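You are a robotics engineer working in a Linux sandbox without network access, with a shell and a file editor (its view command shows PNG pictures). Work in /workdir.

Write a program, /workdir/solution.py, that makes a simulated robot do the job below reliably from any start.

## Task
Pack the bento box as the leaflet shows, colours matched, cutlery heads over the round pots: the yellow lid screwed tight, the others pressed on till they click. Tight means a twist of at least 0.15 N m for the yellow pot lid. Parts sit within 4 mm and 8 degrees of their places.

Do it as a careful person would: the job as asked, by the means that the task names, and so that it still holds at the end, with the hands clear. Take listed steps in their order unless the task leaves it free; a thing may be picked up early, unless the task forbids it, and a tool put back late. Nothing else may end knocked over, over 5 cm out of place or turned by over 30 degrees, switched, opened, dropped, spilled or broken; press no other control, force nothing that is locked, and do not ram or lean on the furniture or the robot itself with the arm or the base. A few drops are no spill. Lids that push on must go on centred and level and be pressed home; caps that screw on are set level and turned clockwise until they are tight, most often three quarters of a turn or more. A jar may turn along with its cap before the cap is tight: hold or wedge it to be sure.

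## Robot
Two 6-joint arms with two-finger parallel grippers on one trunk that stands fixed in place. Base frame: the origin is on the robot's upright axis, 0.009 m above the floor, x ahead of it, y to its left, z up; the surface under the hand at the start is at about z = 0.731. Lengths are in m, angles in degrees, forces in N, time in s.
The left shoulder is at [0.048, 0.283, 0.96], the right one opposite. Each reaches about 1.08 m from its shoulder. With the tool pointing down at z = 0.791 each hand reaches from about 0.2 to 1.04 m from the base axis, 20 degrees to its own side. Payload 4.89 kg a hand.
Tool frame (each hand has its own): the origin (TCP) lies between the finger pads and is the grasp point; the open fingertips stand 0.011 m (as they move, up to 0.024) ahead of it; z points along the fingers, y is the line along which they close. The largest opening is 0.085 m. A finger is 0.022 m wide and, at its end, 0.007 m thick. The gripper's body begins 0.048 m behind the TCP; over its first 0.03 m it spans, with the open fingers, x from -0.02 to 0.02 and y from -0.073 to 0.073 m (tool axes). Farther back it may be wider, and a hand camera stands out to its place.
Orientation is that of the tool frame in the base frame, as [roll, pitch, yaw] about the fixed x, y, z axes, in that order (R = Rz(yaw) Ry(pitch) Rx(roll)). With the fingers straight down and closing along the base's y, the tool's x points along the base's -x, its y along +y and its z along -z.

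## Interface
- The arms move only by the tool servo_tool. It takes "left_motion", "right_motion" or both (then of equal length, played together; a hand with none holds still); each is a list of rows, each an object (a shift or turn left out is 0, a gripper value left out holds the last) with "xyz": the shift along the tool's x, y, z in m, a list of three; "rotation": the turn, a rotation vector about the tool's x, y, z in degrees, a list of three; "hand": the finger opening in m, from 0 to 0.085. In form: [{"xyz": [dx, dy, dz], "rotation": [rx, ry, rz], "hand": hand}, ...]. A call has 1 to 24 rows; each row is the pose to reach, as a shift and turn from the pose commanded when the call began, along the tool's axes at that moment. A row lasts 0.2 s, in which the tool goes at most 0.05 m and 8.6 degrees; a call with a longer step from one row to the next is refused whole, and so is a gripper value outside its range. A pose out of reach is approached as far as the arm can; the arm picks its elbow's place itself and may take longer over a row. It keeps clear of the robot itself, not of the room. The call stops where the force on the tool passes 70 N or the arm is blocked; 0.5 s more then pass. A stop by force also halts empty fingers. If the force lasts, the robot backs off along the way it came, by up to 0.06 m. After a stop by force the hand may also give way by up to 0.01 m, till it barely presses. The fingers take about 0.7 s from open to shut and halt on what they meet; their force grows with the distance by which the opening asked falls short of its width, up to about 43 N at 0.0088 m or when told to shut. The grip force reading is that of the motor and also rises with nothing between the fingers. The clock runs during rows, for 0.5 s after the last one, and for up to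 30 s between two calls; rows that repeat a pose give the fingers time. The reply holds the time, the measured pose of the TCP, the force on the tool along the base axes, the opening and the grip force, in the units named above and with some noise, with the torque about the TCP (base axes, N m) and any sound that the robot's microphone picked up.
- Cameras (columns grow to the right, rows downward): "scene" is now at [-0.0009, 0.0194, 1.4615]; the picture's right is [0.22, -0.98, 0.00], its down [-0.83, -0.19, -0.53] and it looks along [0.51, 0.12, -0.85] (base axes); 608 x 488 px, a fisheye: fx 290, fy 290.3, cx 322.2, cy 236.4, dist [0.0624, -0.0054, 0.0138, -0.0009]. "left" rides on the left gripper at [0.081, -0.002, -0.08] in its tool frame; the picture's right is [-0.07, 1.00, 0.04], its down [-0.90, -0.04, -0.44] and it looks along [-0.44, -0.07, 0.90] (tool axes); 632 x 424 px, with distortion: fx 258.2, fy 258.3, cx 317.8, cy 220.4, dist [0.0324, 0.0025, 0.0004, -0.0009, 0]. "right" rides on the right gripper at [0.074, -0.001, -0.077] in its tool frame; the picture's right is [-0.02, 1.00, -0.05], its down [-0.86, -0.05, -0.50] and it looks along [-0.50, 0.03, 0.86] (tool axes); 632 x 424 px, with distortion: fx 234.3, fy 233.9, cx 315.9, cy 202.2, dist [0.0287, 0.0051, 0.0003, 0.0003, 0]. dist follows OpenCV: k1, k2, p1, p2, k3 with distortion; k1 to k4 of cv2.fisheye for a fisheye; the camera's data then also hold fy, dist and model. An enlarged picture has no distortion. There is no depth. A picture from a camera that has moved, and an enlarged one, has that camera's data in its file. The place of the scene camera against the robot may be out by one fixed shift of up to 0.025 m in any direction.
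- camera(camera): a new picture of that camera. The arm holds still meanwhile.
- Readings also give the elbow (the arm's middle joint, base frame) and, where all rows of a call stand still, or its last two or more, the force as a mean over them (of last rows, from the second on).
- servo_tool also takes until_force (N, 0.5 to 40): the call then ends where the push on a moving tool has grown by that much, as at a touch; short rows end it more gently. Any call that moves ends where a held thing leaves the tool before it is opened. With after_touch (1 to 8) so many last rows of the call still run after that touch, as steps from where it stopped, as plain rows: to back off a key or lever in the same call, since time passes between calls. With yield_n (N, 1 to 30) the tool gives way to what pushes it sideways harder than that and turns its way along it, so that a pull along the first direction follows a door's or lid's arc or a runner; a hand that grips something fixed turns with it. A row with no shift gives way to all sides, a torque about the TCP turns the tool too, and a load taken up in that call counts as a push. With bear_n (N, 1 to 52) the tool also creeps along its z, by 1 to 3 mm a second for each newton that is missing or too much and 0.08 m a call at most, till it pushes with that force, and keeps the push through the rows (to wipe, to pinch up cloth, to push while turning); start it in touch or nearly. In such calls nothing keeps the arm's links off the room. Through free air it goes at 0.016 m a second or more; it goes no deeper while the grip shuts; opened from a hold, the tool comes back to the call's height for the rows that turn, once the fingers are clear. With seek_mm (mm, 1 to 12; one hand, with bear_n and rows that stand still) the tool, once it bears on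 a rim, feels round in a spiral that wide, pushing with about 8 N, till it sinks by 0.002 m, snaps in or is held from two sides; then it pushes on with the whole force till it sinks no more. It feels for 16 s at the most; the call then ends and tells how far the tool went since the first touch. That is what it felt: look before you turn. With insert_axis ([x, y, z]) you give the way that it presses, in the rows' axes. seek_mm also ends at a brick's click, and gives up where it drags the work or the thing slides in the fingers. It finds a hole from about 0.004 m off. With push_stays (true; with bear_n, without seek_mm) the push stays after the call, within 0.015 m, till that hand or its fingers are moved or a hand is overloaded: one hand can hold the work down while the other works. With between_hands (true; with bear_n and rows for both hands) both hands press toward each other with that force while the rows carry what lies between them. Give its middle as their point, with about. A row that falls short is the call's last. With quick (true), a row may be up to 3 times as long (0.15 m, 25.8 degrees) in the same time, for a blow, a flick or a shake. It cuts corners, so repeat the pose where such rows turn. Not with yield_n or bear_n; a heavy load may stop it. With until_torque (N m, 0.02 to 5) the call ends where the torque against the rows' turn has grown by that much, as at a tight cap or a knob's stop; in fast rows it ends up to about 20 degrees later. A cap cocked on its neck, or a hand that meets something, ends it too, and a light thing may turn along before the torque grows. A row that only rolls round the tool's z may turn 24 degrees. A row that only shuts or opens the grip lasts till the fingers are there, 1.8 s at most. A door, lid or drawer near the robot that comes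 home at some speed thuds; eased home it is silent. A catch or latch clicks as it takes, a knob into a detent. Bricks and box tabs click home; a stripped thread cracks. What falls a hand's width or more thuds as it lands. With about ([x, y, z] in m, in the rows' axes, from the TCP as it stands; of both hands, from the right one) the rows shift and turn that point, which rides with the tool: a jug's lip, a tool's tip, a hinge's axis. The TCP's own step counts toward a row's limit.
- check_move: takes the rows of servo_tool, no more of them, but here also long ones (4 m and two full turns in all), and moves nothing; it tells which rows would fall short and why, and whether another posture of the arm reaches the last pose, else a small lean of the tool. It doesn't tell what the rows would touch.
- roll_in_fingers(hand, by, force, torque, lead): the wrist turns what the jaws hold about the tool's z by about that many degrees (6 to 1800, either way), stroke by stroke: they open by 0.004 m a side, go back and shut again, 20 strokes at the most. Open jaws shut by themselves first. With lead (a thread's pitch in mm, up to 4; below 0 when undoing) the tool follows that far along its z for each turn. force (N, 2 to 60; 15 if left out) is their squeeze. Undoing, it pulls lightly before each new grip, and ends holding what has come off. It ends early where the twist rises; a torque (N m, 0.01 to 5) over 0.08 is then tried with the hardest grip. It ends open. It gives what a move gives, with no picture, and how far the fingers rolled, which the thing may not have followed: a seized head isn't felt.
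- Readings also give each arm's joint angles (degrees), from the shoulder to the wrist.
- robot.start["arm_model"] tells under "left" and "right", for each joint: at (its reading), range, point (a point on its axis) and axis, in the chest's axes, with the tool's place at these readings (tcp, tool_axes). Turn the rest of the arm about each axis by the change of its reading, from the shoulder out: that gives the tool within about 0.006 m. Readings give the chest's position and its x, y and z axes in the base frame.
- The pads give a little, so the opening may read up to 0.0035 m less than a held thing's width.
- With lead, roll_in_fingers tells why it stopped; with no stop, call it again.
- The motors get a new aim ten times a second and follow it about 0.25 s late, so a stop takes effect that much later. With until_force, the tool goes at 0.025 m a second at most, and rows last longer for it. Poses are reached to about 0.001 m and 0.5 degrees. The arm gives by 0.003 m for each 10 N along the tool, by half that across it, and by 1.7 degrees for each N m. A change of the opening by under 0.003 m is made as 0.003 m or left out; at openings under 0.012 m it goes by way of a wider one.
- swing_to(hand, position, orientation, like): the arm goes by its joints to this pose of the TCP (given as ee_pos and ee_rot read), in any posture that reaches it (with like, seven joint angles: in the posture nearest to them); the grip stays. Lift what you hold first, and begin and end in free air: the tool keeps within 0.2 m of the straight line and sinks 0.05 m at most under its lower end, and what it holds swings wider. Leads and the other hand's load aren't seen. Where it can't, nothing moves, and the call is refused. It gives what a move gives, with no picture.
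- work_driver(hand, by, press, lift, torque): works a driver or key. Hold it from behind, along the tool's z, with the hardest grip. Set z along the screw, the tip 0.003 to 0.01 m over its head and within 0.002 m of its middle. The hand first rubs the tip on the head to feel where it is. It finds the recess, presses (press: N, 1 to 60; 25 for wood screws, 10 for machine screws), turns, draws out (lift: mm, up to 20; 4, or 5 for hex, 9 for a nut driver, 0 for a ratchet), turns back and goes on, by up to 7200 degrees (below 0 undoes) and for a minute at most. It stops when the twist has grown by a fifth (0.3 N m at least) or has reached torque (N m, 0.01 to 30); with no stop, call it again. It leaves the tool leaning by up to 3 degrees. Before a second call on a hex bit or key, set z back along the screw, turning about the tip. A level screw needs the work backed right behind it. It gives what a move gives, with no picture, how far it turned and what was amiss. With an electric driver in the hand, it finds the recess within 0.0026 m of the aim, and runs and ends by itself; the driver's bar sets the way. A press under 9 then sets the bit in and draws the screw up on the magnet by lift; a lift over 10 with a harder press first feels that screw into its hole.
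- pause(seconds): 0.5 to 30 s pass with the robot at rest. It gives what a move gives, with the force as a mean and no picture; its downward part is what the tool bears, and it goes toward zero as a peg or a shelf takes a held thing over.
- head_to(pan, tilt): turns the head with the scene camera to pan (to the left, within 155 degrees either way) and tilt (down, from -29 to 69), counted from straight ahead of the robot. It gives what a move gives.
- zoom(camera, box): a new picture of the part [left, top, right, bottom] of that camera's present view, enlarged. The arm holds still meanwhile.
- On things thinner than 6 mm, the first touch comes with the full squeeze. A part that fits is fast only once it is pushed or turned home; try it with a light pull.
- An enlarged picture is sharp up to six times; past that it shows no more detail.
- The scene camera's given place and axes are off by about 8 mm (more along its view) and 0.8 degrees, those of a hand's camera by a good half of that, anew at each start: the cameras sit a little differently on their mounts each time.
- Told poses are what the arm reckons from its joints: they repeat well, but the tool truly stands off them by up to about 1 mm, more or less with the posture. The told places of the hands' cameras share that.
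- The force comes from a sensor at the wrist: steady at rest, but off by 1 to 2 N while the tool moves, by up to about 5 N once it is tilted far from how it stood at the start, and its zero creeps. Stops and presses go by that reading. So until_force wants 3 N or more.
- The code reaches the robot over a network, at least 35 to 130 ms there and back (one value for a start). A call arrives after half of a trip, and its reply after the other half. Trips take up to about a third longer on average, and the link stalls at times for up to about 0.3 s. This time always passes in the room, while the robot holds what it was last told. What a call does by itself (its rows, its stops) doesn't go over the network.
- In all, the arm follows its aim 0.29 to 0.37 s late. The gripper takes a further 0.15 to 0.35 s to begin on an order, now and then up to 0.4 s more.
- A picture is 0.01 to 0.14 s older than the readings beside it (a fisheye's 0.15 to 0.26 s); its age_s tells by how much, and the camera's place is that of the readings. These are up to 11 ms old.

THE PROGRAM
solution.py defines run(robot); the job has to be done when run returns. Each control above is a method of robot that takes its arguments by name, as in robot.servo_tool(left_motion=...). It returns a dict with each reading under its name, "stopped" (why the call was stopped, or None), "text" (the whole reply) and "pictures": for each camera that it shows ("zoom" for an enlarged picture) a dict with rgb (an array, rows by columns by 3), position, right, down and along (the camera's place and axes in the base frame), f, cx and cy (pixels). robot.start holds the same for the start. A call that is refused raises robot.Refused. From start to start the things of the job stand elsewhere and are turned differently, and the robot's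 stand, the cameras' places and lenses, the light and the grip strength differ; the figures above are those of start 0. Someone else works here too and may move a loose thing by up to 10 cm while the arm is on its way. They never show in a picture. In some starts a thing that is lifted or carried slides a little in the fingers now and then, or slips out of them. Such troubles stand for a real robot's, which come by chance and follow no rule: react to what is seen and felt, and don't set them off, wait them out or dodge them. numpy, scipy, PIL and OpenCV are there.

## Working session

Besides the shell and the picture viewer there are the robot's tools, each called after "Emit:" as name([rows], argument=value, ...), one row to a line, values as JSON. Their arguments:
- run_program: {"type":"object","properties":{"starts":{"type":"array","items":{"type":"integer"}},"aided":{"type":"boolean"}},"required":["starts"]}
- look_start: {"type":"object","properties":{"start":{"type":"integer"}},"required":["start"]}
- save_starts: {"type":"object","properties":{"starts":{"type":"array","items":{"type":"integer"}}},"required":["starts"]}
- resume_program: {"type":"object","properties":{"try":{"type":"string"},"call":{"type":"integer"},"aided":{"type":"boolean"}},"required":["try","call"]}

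Start 0 reads:
clock: 0.0
left_ee_pos: [0.5811, 0.2396, 1.0632]
left_ee_rot: [-180.0, 0.0, 180.0]
left_wrist_force: [0.0, 0.0, 0.0]
left_wrist_torque: [0.0, 0.0, 0.0]
left_gripper_width: 0.0851
left_finger_force: 0.0
left_joint angles: [5.0, 6.8, 0.0, 94.5, 101.3, 90.0, 5.0]
left_elbow: [0.1099, 0.409, 1.382]
right_ee_pos: [0.614, -0.3323, 1.0861]
right_ee_rot: [-180.0, 0.1, 180.0]
right_wrist_force: [0.0, 0.0, 0.0]
right_wrist_torque: [0.0, 0.0, 0.0]
right_gripper_width: 0.0851
right_finger_force: 0.0
right_joint angles: [-4.9, 7.6, 0.0, 90.3, 97.9, 90.0, -4.9]
right_elbow: [0.1161, -0.418, 1.3809]
chest position: [-0.0, -0.0, 0.96]
chest axes: [[1.0, 0.0, 0.0], [0.0, 1.0, 0.0], [0.0, 0.0, 1.0]]
head pan, tilt: [12.8, 58.2]
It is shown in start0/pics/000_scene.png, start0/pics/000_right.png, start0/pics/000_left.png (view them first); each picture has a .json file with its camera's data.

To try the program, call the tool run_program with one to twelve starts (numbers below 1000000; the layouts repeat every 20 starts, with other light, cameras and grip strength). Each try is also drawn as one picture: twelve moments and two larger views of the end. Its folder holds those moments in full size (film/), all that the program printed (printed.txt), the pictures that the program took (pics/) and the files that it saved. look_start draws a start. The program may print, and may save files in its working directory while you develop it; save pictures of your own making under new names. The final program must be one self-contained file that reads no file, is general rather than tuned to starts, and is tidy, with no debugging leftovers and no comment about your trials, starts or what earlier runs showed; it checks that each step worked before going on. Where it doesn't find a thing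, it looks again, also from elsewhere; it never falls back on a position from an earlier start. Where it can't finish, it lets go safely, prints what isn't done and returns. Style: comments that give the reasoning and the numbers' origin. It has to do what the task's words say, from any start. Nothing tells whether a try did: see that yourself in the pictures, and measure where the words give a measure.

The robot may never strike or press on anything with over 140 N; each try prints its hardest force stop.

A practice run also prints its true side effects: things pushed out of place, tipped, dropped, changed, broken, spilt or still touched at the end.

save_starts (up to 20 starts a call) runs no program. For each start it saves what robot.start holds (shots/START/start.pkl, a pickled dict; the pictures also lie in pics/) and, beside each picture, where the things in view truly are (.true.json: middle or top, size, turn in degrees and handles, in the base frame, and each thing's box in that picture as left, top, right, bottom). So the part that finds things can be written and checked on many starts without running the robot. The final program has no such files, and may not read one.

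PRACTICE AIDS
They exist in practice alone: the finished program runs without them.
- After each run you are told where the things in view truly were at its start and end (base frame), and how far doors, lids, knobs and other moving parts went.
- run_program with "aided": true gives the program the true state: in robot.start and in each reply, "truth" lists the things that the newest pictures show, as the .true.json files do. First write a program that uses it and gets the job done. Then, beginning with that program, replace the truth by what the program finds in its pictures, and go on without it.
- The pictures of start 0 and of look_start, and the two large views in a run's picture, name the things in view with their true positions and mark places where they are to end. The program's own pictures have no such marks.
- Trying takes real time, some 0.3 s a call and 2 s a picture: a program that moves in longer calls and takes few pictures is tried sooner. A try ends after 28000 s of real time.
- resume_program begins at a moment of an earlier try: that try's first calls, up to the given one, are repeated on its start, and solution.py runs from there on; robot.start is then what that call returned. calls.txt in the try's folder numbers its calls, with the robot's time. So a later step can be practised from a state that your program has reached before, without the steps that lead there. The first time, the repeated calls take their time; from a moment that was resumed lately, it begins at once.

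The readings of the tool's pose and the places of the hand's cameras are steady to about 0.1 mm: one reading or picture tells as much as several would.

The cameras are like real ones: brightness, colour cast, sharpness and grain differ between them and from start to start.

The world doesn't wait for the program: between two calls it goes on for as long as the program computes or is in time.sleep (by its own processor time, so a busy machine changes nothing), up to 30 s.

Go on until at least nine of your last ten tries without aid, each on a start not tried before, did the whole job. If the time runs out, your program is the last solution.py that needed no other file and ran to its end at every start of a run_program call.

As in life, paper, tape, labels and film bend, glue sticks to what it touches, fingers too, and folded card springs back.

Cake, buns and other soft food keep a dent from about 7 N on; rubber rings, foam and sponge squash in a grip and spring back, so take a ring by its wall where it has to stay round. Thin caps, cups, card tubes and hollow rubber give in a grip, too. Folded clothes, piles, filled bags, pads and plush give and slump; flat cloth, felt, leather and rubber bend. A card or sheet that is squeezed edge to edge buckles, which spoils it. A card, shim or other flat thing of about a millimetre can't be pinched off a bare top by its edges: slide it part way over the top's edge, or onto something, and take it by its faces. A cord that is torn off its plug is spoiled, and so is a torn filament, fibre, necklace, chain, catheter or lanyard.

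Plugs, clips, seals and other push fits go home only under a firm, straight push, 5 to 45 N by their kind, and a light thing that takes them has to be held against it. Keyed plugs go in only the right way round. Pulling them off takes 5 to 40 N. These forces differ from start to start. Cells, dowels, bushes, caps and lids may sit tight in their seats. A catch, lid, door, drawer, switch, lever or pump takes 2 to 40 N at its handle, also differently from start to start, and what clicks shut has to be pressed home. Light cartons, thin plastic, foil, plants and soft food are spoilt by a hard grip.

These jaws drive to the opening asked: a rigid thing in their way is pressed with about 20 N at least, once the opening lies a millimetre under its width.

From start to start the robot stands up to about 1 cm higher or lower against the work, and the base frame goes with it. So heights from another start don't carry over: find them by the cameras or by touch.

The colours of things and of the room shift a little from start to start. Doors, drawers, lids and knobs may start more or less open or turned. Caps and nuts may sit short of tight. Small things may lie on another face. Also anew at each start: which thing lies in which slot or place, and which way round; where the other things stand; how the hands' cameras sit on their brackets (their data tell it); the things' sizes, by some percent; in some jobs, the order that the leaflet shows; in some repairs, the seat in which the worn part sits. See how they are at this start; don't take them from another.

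```bash
cd /workdir; ls -laR . | head -50; cat start0/pics/*.json; nproc; python3 -c "import cv2, numpy, scipy, sys; print(cv2.__version__, numpy.__version__, scipy.__version__, sys.version)"
```

```text
.:
total 16
drwxr-xr-x  4 agent agent 4096 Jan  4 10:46 .
drwxr-xr-x 22 root  root  4096 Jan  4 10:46 ..
drwxr-xr-x  2 agent agent 4096 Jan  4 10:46 pics
drwxr-xr-x  3 agent agent 4096 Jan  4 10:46 start0

./pics:
total 8
drwxr-xr-x 2 agent agent 4096 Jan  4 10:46 .
drwxr-xr-x 4 agent agent 4096 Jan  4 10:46 ..

./start0:
total 12
drwxr-xr-x 3 agent agent 4096 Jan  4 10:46 .
drwxr-xr-x 4 agent agent 4096 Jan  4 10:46 ..
drwxr-xr-x 2 agent agent 4096 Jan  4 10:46 pics

./start0/pics:
total 1160
drwxr-xr-x 2 agent agent   4096 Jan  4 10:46 .
drwxr-xr-x 3 agent agent   4096 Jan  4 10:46 ..
-rw-r--r-- 1 agent agent    276 Jan  1  1970 000_left.json
-rw-r--r-- 1 agent agent 349540 Jan  1  1970 000_left.png
-rw-r--r-- 1 agent agent    276 Jan  1  1970 000_right.json
-rw-r--r-- 1 agent agent 423187 Jan  1  1970 000_right.png
-rw-r--r-- 1 agent agent    273 Jan  1  1970 000_scene.json
-rw-r--r-- 1 agent agent 388521 Jan  1  1970 000_scene.png
{"position": [0.5022, 0.237, 1.1429], "right": [0.0688, 0.9968, -0.0389], "down": [0.8973, -0.0447, 0.4392], "along": [0.436, -0.0651, -0.8976], "f": 258.2, "cx": 317.8, "cy": 220.4, "fy": 258.3, "dist": [0.0324, 0.0025, 0.0004, -0.0009, 0], "model": "radial", "age_s": 0.123}{"position": [0.5394, -0.3335, 1.1629], "right": [0.0226, 0.9983, 0.0538], "down": [0.8621, -0.0467, 0.5046], "along": [0.5062, 0.0349, -0.8618], "f": 234.3, "cx": 315.9, "cy": 202.2, "fy": 233.9, "dist": [0.0287, 0.0051, 0.0003, 0.0003, 0], "model": "radial", "age_s": 0.096}{"position": [-0.0009, 0.0194, 1.4615], "right": [0.222, -0.9751, 0.0], "down": [-0.8288, -0.1887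, -0.5267], "along": [0.5136, 0.1169, -0.85], "f": 290.0, "cx": 322.2, "cy": 236.4, "fy": 290.3, "dist": [0.0624, -0.0054, 0.0138, -0.0009], "model": "fisheye", "age_s": 0.222}2
4.12.0 2.3.5 1.16.1 3.13.15 (main, Aug  5 2026, 12:25:43) [GCC 15.3.0]
```

View /workdir/start0/pics/000_scene.png

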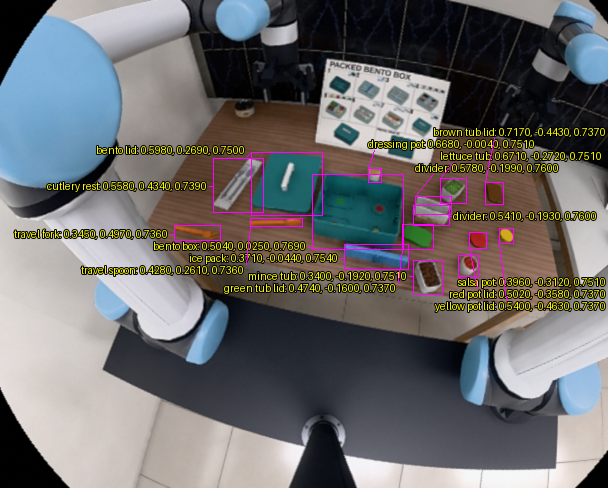

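View /workdir/start0/pics/000_right.png

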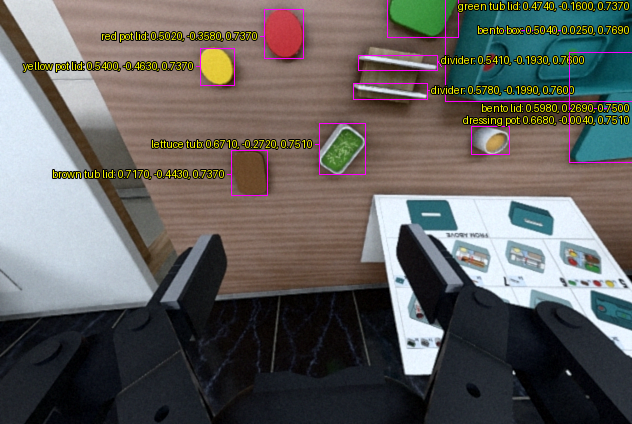

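View /workdir/start0/pics/000_left.png

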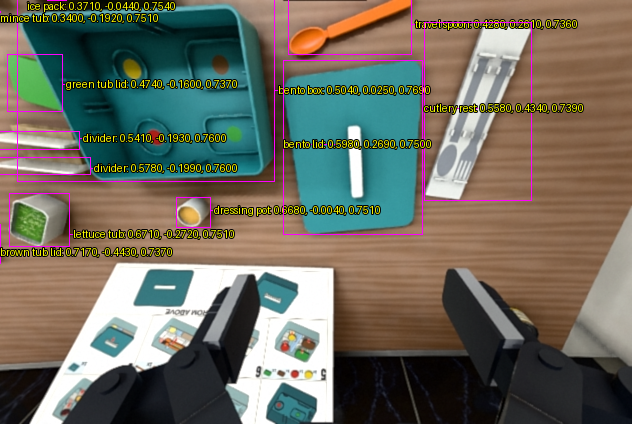

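```bash
cd /workdir; cat > solution.py <<'E'
import numpy as np, pickle
def run(robot):
    s=robot.start
    print({k:(v if k not in('pictures',) else list(v)) for k,v in s.items()})
    r=robot.zoom(camera='scene',box=[310,50,460,170])
    print(r['text'])
    print({k:(v if k!='rgb' else v.shape) for k,v in r['pictures']['zoom'].items()})
    for b in ([320,55,390,110],[380,65,455,125],[315,95,390,155],[375,105,450,165],[300,160,420,270],[400,165,520,295],[170,145,320,250]):
        r=robot.zoom(camera='scene',box=b)
E
```

```text
(no output)
```

Emit:
run_program(starts=[0], aided=true)

```text
start 0: the program ran to its end; ended at 2 s after 8 calls; force stops 0; side effects: none; picture: runs/001_start0/film.png
truly, at the start (base frame, m): bento box middle [0.504, 0.025, 0.769], turned -91.0 degrees; ice pack middle [0.371, -0.044, 0.754], turned 178.0 degrees; divider middle [0.541, -0.193, 0.76], turned 81.0 degrees; divider middle [0.578, -0.199, 0.76], turned 81.0 degrees; lettuce tub middle [0.671, -0.272, 0.751], turned 143.0 degrees; mince tub middle [0.34, -0.192, 0.751], turned -157.0 degrees; salsa pot middle [0.396, -0.312, 0.751], turned -88.0 degrees; dressing pot middle [0.668, -0.004, 0.751], turned 33.0 degrees; travel fork middle [0.345, 0.497, 0.736], turned -89.0 degrees; travel spoon middle [0.428, 0.261, 0.736], turned -77.0 degrees; cutlery rest middle [0.558, 0.434, 0.739], turned -11.0 degrees; green tub lid middle [0.474, -0.16, 0.737], turned -109.0 degrees; brown tub lid middle [0.717, -0.443, 0.737], turned 179.0 degrees; red pot lid middle [0.502, -0.358, 0.737], turned -173.0 degrees; yellow pot lid middle [0.54, -0.463, 0.737], turned -97.0 degrees; bento lid middle [0.598, 0.269, 0.75], turned 3.0 degrees
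truly, at the end (base frame, m): bento box middle [0.504, 0.025, 0.769], turned -91.0 degrees; ice pack middle [0.371, -0.044, 0.754], turned 178.0 degrees; divider middle [0.541, -0.193, 0.76], turned 81.0 degrees; divider middle [0.578, -0.199, 0.76], turned 81.0 degrees; lettuce tub middle [0.671, -0.272, 0.751], turned 143.0 degrees; mince tub middle [0.34, -0.192, 0.751], turned -157.0 degrees; salsa pot middle [0.396, -0.312, 0.751], turned -88.0 degrees; dressing pot middle [0.668, -0.004, 0.751], turned 33.0 degrees; travel fork middle [0.345, 0.497, 0.736], turned -89.0 degrees; travel spoon middle [0.428, 0.261, 0.736], turned -77.0 degrees; cutlery rest middle [0.558, 0.434, 0.739], turned -11.0 degrees; green tub lid middle [0.474, -0.16, 0.737], turned -109.0 degrees; brown tub lid middle [0.717, -0.443, 0.737], turned 179.0 degrees; red pot lid middle [0.502, -0.358, 0.737], turned -173.0 degrees; yellow pot lid middle [0.54, -0.463, 0.737], turned -97.0 degrees; bento lid middle [0.598, 0.269, 0.75], turned 3.0 degrees
 'centre': [0.474, -0.16, 0.737], 'size': [0.087, 0.058, 0.012], 'yaw': -109.0, 'tilt': 0, 'foot_top_z': [0.731, 0.743]}, {'name': 'brown tub lid', 'centre': [0.717, -0.443, 0.737], 'size': [0.087, 0.058, 0.012], 'yaw': 179.0, 'tilt': 0, 'foot_top_z': [0.731, 0.743]}, {'name': 'red pot lid', 'centre': [0.502, -0.358, 0.737], 'size': [0.056, 0.056, 0.012], 'yaw': -173.0, 'tilt': 0, 'foot_top_z': [0.731, 0.743]}, {'name': 'yellow pot lid', 'centre': [0.54, -0.463, 0.737], 'size': [0.047, 0.047, 0.012], 'yaw': -97.0, 'tilt': 0, 'foot_top_z': [0.731, 0.743]}, {'name': 'bento lid', 'centre': [0.598, 0.269, 0.75], 'size': [0.246, 0.189, 0.038], 'yaw': 3.0, 'tilt': 0, 'foot_top_z': [0.731, 0.769]}], 'pictures': ['scene', 'right', 'left'], 'arm_model':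 {'left': {'at': [5.0, 6.83, 0.0, 94.46, 101.26, 89.98, 4.98], 'range': [[-170.0, 170.0], [-95.0, 112.0], [0.0, 0.0], [2.0, 164.0], [-66.0, 273.0], [-170.0, 170.0], [-175.0, 175.0]], 'point': [[0.06, 0.42, 0.0], [0.048, 0.2825, 0.0], [0.048, 0.2825, 0.0], [0.1097, 0.4086, 0.422], [0.4927, 0.3751, 0.3453], [0.4816, 0.2486, 0.3453], [0.5812, 0.2399, 0.2452]], 'axis': [[0.0, 0.0, -1.0], [0.0872, 0.9962, 0.0], [0.0, 0.0, 0.0], [0.0872, 0.9962, 0.0], [-0.0872, -0.9962, 0.0], [0.9962, -0.0872, -0.0005], [0.0005, 0.0003, 1.0]], 'slides': [False, False, False, False, False, False, False], 'tcp': [0.5811, 0.2398, 0.1032], 'tool_axes': [[-1.0, 0.0004, 0.0005], [0.0004, 1.0, -0.0003], [-0.0005, -0.0003, -1.0]]}, 'right': {'at': [-4.86, 7.57, 0.0, 90.29, 97.91, 89.95, -4.87], 'range': [[-170.0, 170.0], [-95.0, 112.0], [0.0, 0.0], [2.0, 164.0], [-66.0, 273.0], [-170.0, 170.0], [-175.0, 175.0]], 'point': [[0.06, -0.42, 0.0], [0.0717, -0.2825, 0.0], [0.0717, -0.2825, 0.0], [0.1164, -0.4178, 0.4213], [0.5033, -0.4507, 0.3677], [0.5141, -0.3242, 0.3677], [0.6138, -0.3326, 0.2678]], 'axis': [[0.0, 0.0, 1.0], [0.0848, 0.9964, 0.0], [0.0, 0.0, 0.0], [0.0848, 0.9964, 0.0], [-0.0848, -0.9964, 0.0], [-0.9964, 0.0848, -0.001], [0.001, 0.0008, -1.0]], 'slides': [False, False, False, False, False, False, False], 'tcp': [0.614, -0.3325, 0.1257], 'tool_axes': [[-1.0, -0.0001, -0.001], [-0.0001, 1.0, 0.0008], [0.001, 0.0008, -1.0]]}}}
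3.36 times; it has an f, cx and cy of its own
{'position': array([-8.0000e-04,  1.9400e-02,  1.4615e+00]), 'right': array([ 0.2219, -0.9751,  0.    ]), 'down': array([-0.8288, -0.1887, -0.5267]), 'along': array([ 0.5136,  0.1169, -0.85  ]), 'f': 974.8, 'cx': 46.0, 'cy': 796.6, 'age_s': 0.222, 'rgb': (608, 608, 3)}
```

Emit:
save_starts(starts=[0,1,2,3,4,5,6,7,8,9])

```text
shots/0: start.pkl, pics/000_scene.true.json, pics/000_right.true.json, pics/000_left.true.json
shots/1: start.pkl, pics/000_scene.true.json, pics/000_right.true.json, pics/000_left.true.json
shots/2: start.pkl, pics/000_scene.true.json, pics/000_right.true.json, pics/000_left.true.json
shots/3: start.pkl, pics/000_scene.true.json, pics/000_right.true.json, pics/000_left.true.json
shots/4: start.pkl, pics/000_scene.true.json, pics/000_right.true.json, pics/000_left.true.json
shots/5: start.pkl, pics/000_scene.true.json, pics/000_right.true.json, pics/000_left.true.json
shots/6: start.pkl, pics/000_scene.true.json, pics/000_right.true.json, pics/000_left.true.json
shots/7: start.pkl, pics/000_scene.true.json, pics/000_right.true.json, pics/000_left.true.json
shots/8: start.pkl, pics/000_scene.true.json, pics/000_right.true.json, pics/000_left.true.json
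shots/9: start.pkl, pics/000_scene.true.json, pics/000_right.true.json, pics/000_left.true.json
```

```bash
cd /workdir; ls -R runs/001_start0 shots/1; cat runs/001_start0/printed.txt | head -c 7000; echo; cat runs/001_start0/calls.txt; cat shots/1/pics/000_scene.true.json
```

```text
runs/001_start0:
calls.txt
film
film.png
pics
printed.txt
solution.py

runs/001_start0/film:
00_0s.png
01_0s.png
02_0s.png
03_0s.png
04_0s.png
05_0s.png
06_2s.png
07_2s.png
08_2s.png
09_2s.png
10_2s.png
11_2s.png

runs/001_start0/pics:
000_left.json
000_left.png
000_right.json
000_right.png
000_scene.json
000_scene.png
001_zoom.json
001_zoom.png
002_zoom.json
002_zoom.png
003_zoom.json
003_zoom.png
004_zoom.json
004_zoom.png
005_zoom.json
005_zoom.png
006_zoom.json
006_zoom.png
007_zoom.json
007_zoom.png
008_zoom.json
008_zoom.png

shots/1:
pics
start.pkl

shots/1/pics:
000_left.json
000_left.png
000_left.true.json
000_right.json
000_right.png
000_right.true.json
000_scene.json
000_scene.png
000_scene.true.json
{'stopped': None, 'text': 'clock: 0.0\nleft_ee_pos: [0.5811, 0.2396, 1.0632]\nleft_ee_rot: [-180.0, 0.0, 180.0]\nleft_wrist_force: [0.0, 0.0, 0.0]\nleft_wrist_torque: [0.0, 0.0, 0.0]\nleft_gripper_width: 0.0851\nleft_finger_force: 0.0\nleft_joint angles: [5.0, 6.8, 0.0, 94.5, 101.3, 90.0, 5.0]\nleft_elbow: [0.1099, 0.409, 1.382]\nright_ee_pos: [0.614, -0.3323, 1.0861]\nright_ee_rot: [-180.0, 0.1, 180.0]\nright_wrist_force: [0.0, 0.0, 0.0]\nright_wrist_torque: [0.0, 0.0, 0.0]\nright_gripper_width: 0.0851\nright_finger_force: 0.0\nright_joint angles: [-4.9, 7.6, 0.0, 90.3, 97.9, 90.0, -4.9]\nright_elbow: [0.1161, -0.418, 1.3809]\nchest position: [-0.0, -0.0, 0.96]\nchest axes: [[1.0, 0.0, 0.0], [0.0, 1.0, 0.0], [0.0, 0.0, 1.0]]\nhead pan, tilt: [12.8, 58.2]', 'clock': 0.0, 'left_ee_pos':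 [0.5811, 0.2396, 1.0632], 'left_ee_rot': [-180.0, 0.0, 180.0], 'left_wrist_force': [0.0, 0.0, 0.0], 'left_wrist_torque': [0.0, 0.0, 0.0], 'left_gripper_width': 0.0851, 'left_finger_force': 0.0, 'left_joint angles': [5.0, 6.8, 0.0, 94.5, 101.3, 90.0, 5.0], 'left_elbow': [0.1099, 0.409, 1.382], 'right_ee_pos': [0.614, -0.3323, 1.0861], 'right_ee_rot': [-180.0, 0.1, 180.0], 'right_wrist_force': [0.0, 0.0, 0.0], 'right_wrist_torque': [0.0, 0.0, 0.0], 'right_gripper_width': 0.0851, 'right_finger_force': 0.0, 'right_joint angles': [-4.9, 7.6, 0.0, 90.3, 97.9, 90.0, -4.9], 'right_elbow': [0.1161, -0.418, 1.3809], 'chest position': [-0.0, -0.0, 0.96], 'chest axes': [[1.0, 0.0, 0.0], [0.0, 1.0, 0.0], [0.0, 0.0, 1.0]], 'head pan, tilt': [12.8, 58.2], 'truth': [{'name': 'bento box', 'centre': [0.504, 0.025, 0.769], 'size': [0.237, 0.181, 0.075], 'yaw': -91.0, 'tilt': 0, 'foot_top_z': [0.731, 0.807]}, {'name': 'ice pack', 'centre': [0.371, -0.044, 0.754], 'size': [0.025, 0.172, 0.046], 'yaw': 178.0, 'tilt': 0, 'foot_top_z': [0.731, 0.777]}, {'name': 'divider', 'centre': [0.541, -0.193, 0.76], 'size': [0.106, 0.004, 0.046], 'yaw': 81.0, 'tilt': 0, 'foot_top_z': [0.737, 0.783]}, {'name': 'divider', 'centre': [0.578, -0.199, 0.76], 'size': [0.106, 0.004, 0.046], 'yaw': 81.0, 'tilt': 0, 'foot_top_z': [0.737, 0.783]}, {'name': 'lettuce tub', 'centre': [0.671, -0.272, 0.751], 'size': [0.079, 0.05, 0.04], 'yaw': 143.0, 'tilt': 0, 'foot_top_z': [0.731, 0.771]}, {'name': 'mince tub', 'centre': [0.34, -0.192, 0.751], 'size': [0.079, 0.05, 0.04], 'yaw': -157.0, 'tilt': 0, 'foot_top_z': [0.731, 0.771]}, {'name': 'salsa pot', 'centre': [0.396, -0.312, 0.751], 'size': [0.048, 0.048, 0.04], 'yaw': -88.0, 'tilt': 0, 'foot_top_z': [0.731, 0.771]}, {'name': 'dressing pot', 'centre': [0.668, -0.004,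 0.751], 'size': [0.039, 0.039, 0.04], 'yaw': 33.0, 'tilt': 0, 'foot_top_z': [0.731, 0.771]}, {'name': 'travel fork', 'centre': [0.345, 0.497, 0.736], 'size': [0.157, 0.023, 0.009], 'yaw': -89.0, 'tilt': 0, 'foot_top_z': [0.731, 0.741]}, {'name': 'travel spoon', 'centre': [0.428, 0.261, 0.736], 'size': [0.157, 0.026, 0.009], 'yaw': -77.0, 'tilt': 0, 'foot_top_z': [0.731, 0.741]}, {'name': 'cutlery rest', 'centre': [0.558, 0.434, 0.739], 'size': [0.226, 0.056, 0.015], 'yaw': -11.0, 'tilt': 0, 'foot_top_z': [0.731, 0.746]}, {'name': 'green tub lid', 'centre': [0.474, -0.16, 0.737], 'size': [0.087, 0.058, 0.012], 'yaw': -109.0, 'tilt': 0, 'foot_top_z': [0.731, 0.743]}, {'name': 'brown tub lid', 'centre': [0.717, -0.443, 0.737], 'size': [0.087, 0.058, 0.012], 'yaw': 179.0, 'tilt': 0, 'foot_top_z': [0.731, 0.743]}, {'name': 'red pot lid', 'centre': [0.502, -0.358, 0.737], 'size': [0.056, 0.056, 0.012], 'yaw': -173.0, 'tilt': 0, 'foot_top_z': [0.731, 0.743]}, {'name': 'yellow pot lid', 'centre': [0.54, -0.463, 0.737], 'size': [0.047, 0.047, 0.012], 'yaw': -97.0, 'tilt': 0, 'foot_top_z': [0.731, 0.743]}, {'name': 'bento lid', 'centre': [0.598, 0.269, 0.75], 'size': [0.246, 0.189, 0.038], 'yaw': 3.0, 'tilt': 0, 'foot_top_z': [0.731, 0.769]}], 'pictures': ['scene', 'right', 'left'], 'arm_model': {'left': {'at': [5.0, 6.83, 0.0, 94.46, 101.26, 89.98, 4.98], 'range': [[-170.0, 170.0], [-95.0, 112.0], [0.0, 0.0], [2.0, 164.0], [-66.0, 273.0], [-170.0, 170.0], [-175.0, 175.0]], 'point': [[0.06, 0.42, 0.0], [0.048, 0.2825, 0.0], [0.048, 0.2825, 0.0], [0.1097, 0.4086, 0.422], [0.4927, 0.3751, 0.3453], [0.4816, 0.2486, 0.3453], [0.5812, 0.2399, 0.2452]], 'axis': [[0.0, 0.0, -1.0], [0.0872, 0.9962, 0.0], [0.0, 0.0, 0.0], [0.0872, 0.9962, 0.0], [-0.0872, -0.9962, 0.0], [0.9962, -0.0872, -0.0005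], [0.0005, 0.0003, 1.0]], 'slides': [False, False, False, False, False, False, False], 'tcp': [0.5811, 0.2398, 0.1032], 'tool_axes': [[-1.0, 0.0004, 0.0005], [0.0004, 1.0, -0.0003], [-0.0005, -0.0003, -1.0]]}, 'right': {'at': [-4.86, 7.57, 0.0, 90.29, 97.91, 89.95, -4.87], 'range': [[-170.0, 170.0], [-95.0, 112.0], [0.0, 0.0], [2.0, 164.0], [-66.0, 273.0], [-170.0, 170.0], [-175.0, 175.0]], 'point': [[0.06, -0.42, 0.0], [0.0717, -0.2825, 0.0], [0.0717, -0.2825, 0.0], [0.1164, -0.4178, 0.4213], [0.5033, -0.4507, 0.3677], [0.5141, -0.3242, 0.3677], [0.6138, -0.3326, 0.2678]], 'axis': [[0.0, 0.0, 1.0], [0.0848, 0.9964, 0.0], [0.0, 0.0, 0.0], [0.0848, 0.9964, 0.0], [-0.0848, -0.9964, 0.0], [-0.9964, 0.0848, -0.001], [0.001, 0.0008, -1.0]], 'slides': [False, False, False, False, False, False, False], 'tcp': [0.614, -0.3325, 0.1257], 'tool_axes': [[-1.0, -0.0001, -0.001], [-0.0001, 1.0, 0.0008], [0.001, 0.0008, -1.0]]}}}
3.36 times; it has an f, cx and cy of its own
{'position': array([-8.0000e-04,  1.9400e-02,  1.4615e+00]), 'right': array([ 0.2219, -0.9751,  0.    ]), 'down': array([-0.8288, -0.1887, -0.5267]), 'along': array([ 0.5136,  0.1169, -0.85  ]), 'f': 974.8, 'cx': 46.0, 'cy': 796.6, 'age_s': 0.222, 'rgb': (608, 608, 3)}

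1 0.1 s zoom
2 0.3 s zoom
3 0.4 s zoom
4 0.7 s zoom
5 0.8 s zoom
6 1.0 s zoom
7 1.3 s zoom
8 1.4 s zoom
{"time_s": 0.0, "things": [{"name": "bento box", "centre": [0.474, 0.026, 0.778], "size": [0.229, 0.175, 0.073], "yaw": 180.0, "tilt": 0, "foot_top_z": [0.741, 0.814], "box": [230, 212, 301, 302]}, {"name": "ice pack", "centre": [0.309, -0.051, 0.764], "size": [0.024, 0.166, 0.044], "yaw": 1.0, "tilt": 0, "foot_top_z": [0.742, 0.786], "box": [267, 298, 334, 319]}, {"name": "divider", "centre": [0.425, -0.519, 0.769], "size": [0.102, 0.004, 0.044], "yaw": -48.0, "tilt": 0, "foot_top_z": [0.747, 0.791], "box": [442, 233, 460, 263]}, {"name": "divider", "centre": [0.398, -0.544, 0.769], "size": [0.102, 0.004, 0.044], "yaw": -48.0, "tilt": 0, "foot_top_z": [0.747, 0.791], "box": [452, 240, 470, 269]}, {"name": "lettuce tub", "centre": [0.529, -0.24, 0.761], "size": [0.077, 0.049, 0.038], "yaw": 106.0, "tilt": 0, "foot_top_z": [0.741, 0.78], "box": [340, 219, 368, 245]}, {"name": "mince tub", "centre": [0.33, -0.218, 0.761], "size": [0.077, 0.049, 0.038], "yaw": -40.0, "tilt": 0, "foot_top_z": [0.741, 0.78], "box": [350, 276, 378, 309]}, {"name": "salsa pot", "centre": [0.618, -0.139, 0.761], "size": [0.046, 0.046, 0.038], "yaw": -33.0, "tilt": 0, "foot_top_z": [0.741, 0.78], "box": [308, 203, 323, 223]}, {"name": "dressing pot", "centre": [0.389, -0.396, 0.761], "size": [0.038, 0.038, 0.038], "yaw": 44.0, "tilt": 0, "foot_top_z": [0.741, 0.78], "box": [410, 255, 426, 274]}, {"name": "travel fork", "centre": [0.354, 0.366, 0.746], "size": [0.152, 0.022, 0.009], "yaw": -102.0, "tilt": 0, "foot_top_z": [0.741, 0.751], "box": [123, 306, 173, 321]}, {"name": "travel spoon", "centre": [0.342, 0.156, 0.746], "size": [0.152, 0.025, 0.009], "yaw": 72.0, "tilt": 0, "foot_top_z": [0.741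, 0.751], "box": [194, 301, 249, 317]}, {"name": "cutlery rest", "centre": [0.481, 0.337, 0.749], "size": [0.218, 0.055, 0.014], "yaw": -97.0, "tilt": 0, "foot_top_z": [0.741, 0.756], "box": [125, 262, 197, 282]}, {"name": "green tub lid", "centre": [0.648, -0.463, 0.747], "size": [0.084, 0.056, 0.011], "yaw": -33.0, "tilt": 0, "foot_top_z": [0.742, 0.753], "box": [397, 190, 417, 212]}, {"name": "brown tub lid", "centre": [0.558, -0.367, 0.747], "size": [0.084, 0.056, 0.011], "yaw": -79.0, "tilt": 0, "foot_top_z": [0.742, 0.753], "box": [376, 213, 404, 234]}, {"name": "red pot lid", "centre": [0.456, -0.109, 0.747], "size": [0.054, 0.054, 0.011], "yaw": 178.0, "tilt": 0, "foot_top_z": [0.741, 0.753], "box": [304, 251, 323, 269]}, {"name": "yellow pot lid", "centre": [0.417, -0.309, 0.747], "size": [0.046, 0.046, 0.011], "yaw": -177.0, "tilt": 0, "foot_top_z": [0.741, 0.753], "box": [377, 255, 394, 272]}, {"name": "bento lid", "centre": [0.631, 0.279, 0.76], "size": [0.238, 0.183, 0.036], "yaw": -100.0, "tilt": 0, "foot_top_z": [0.742, 0.778], "box": [142, 204, 224, 254]}]}
```

View /workdir/runs/001_start0/pics/001_zoom.png

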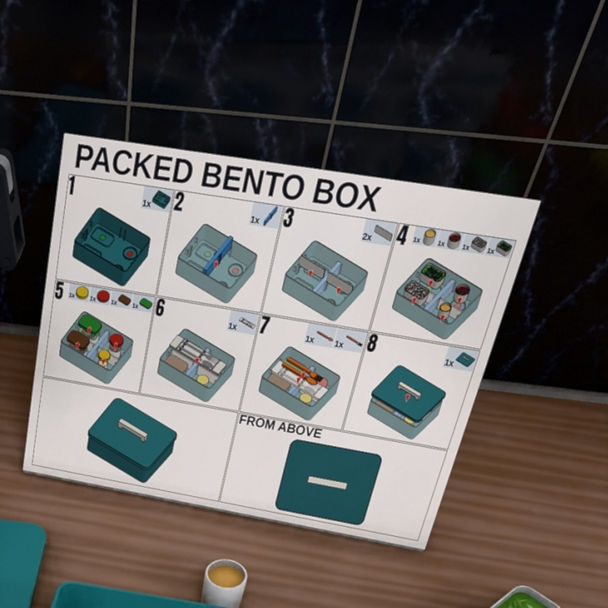

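```bash
cd /workdir; mkdir -p tmp; cat > mont.py <<'E'
import sys, cv2, numpy as np
out=sys.argv[1]; cols=int(sys.argv[2]); sc=float(sys.argv[3]); fs=sys.argv[4:]
ims=[cv2.imread(f) for f in fs]
ims=[cv2.resize(i,None,fx=sc,fy=sc,interpolation=cv2.INTER_AREA if sc<1 else cv2.INTER_CUBIC) for i in ims]
h=max(i.shape[0] for i in ims); w=max(i.shape[1] for i in ims)
rows=(len(ims)+cols-1)//cols
M=np.zeros((rows*h,cols*w,3),np.uint8)
for k,i in enumerate(ims):
    r,c=divmod(k,cols); M[r*h:r*h+i.shape[0],c*w:c*w+i.shape[1]]=i
    cv2.putText(M,'/'.join(fs[k].split('/')[-3:]).replace('pics/',''),(c*w+3,r*h+12),0,0.4,(0,255,255),1)
cv2.imwrite(out,M)
E
python3 mont.py tmp/a.png 2 1 runs/001_start0/pics/00[2345]_zoom.png;python3 mont.py tmp/b.png 3 1 runs/001_start0/pics/00[678]_zoom.png
```

```text
(no output)
```

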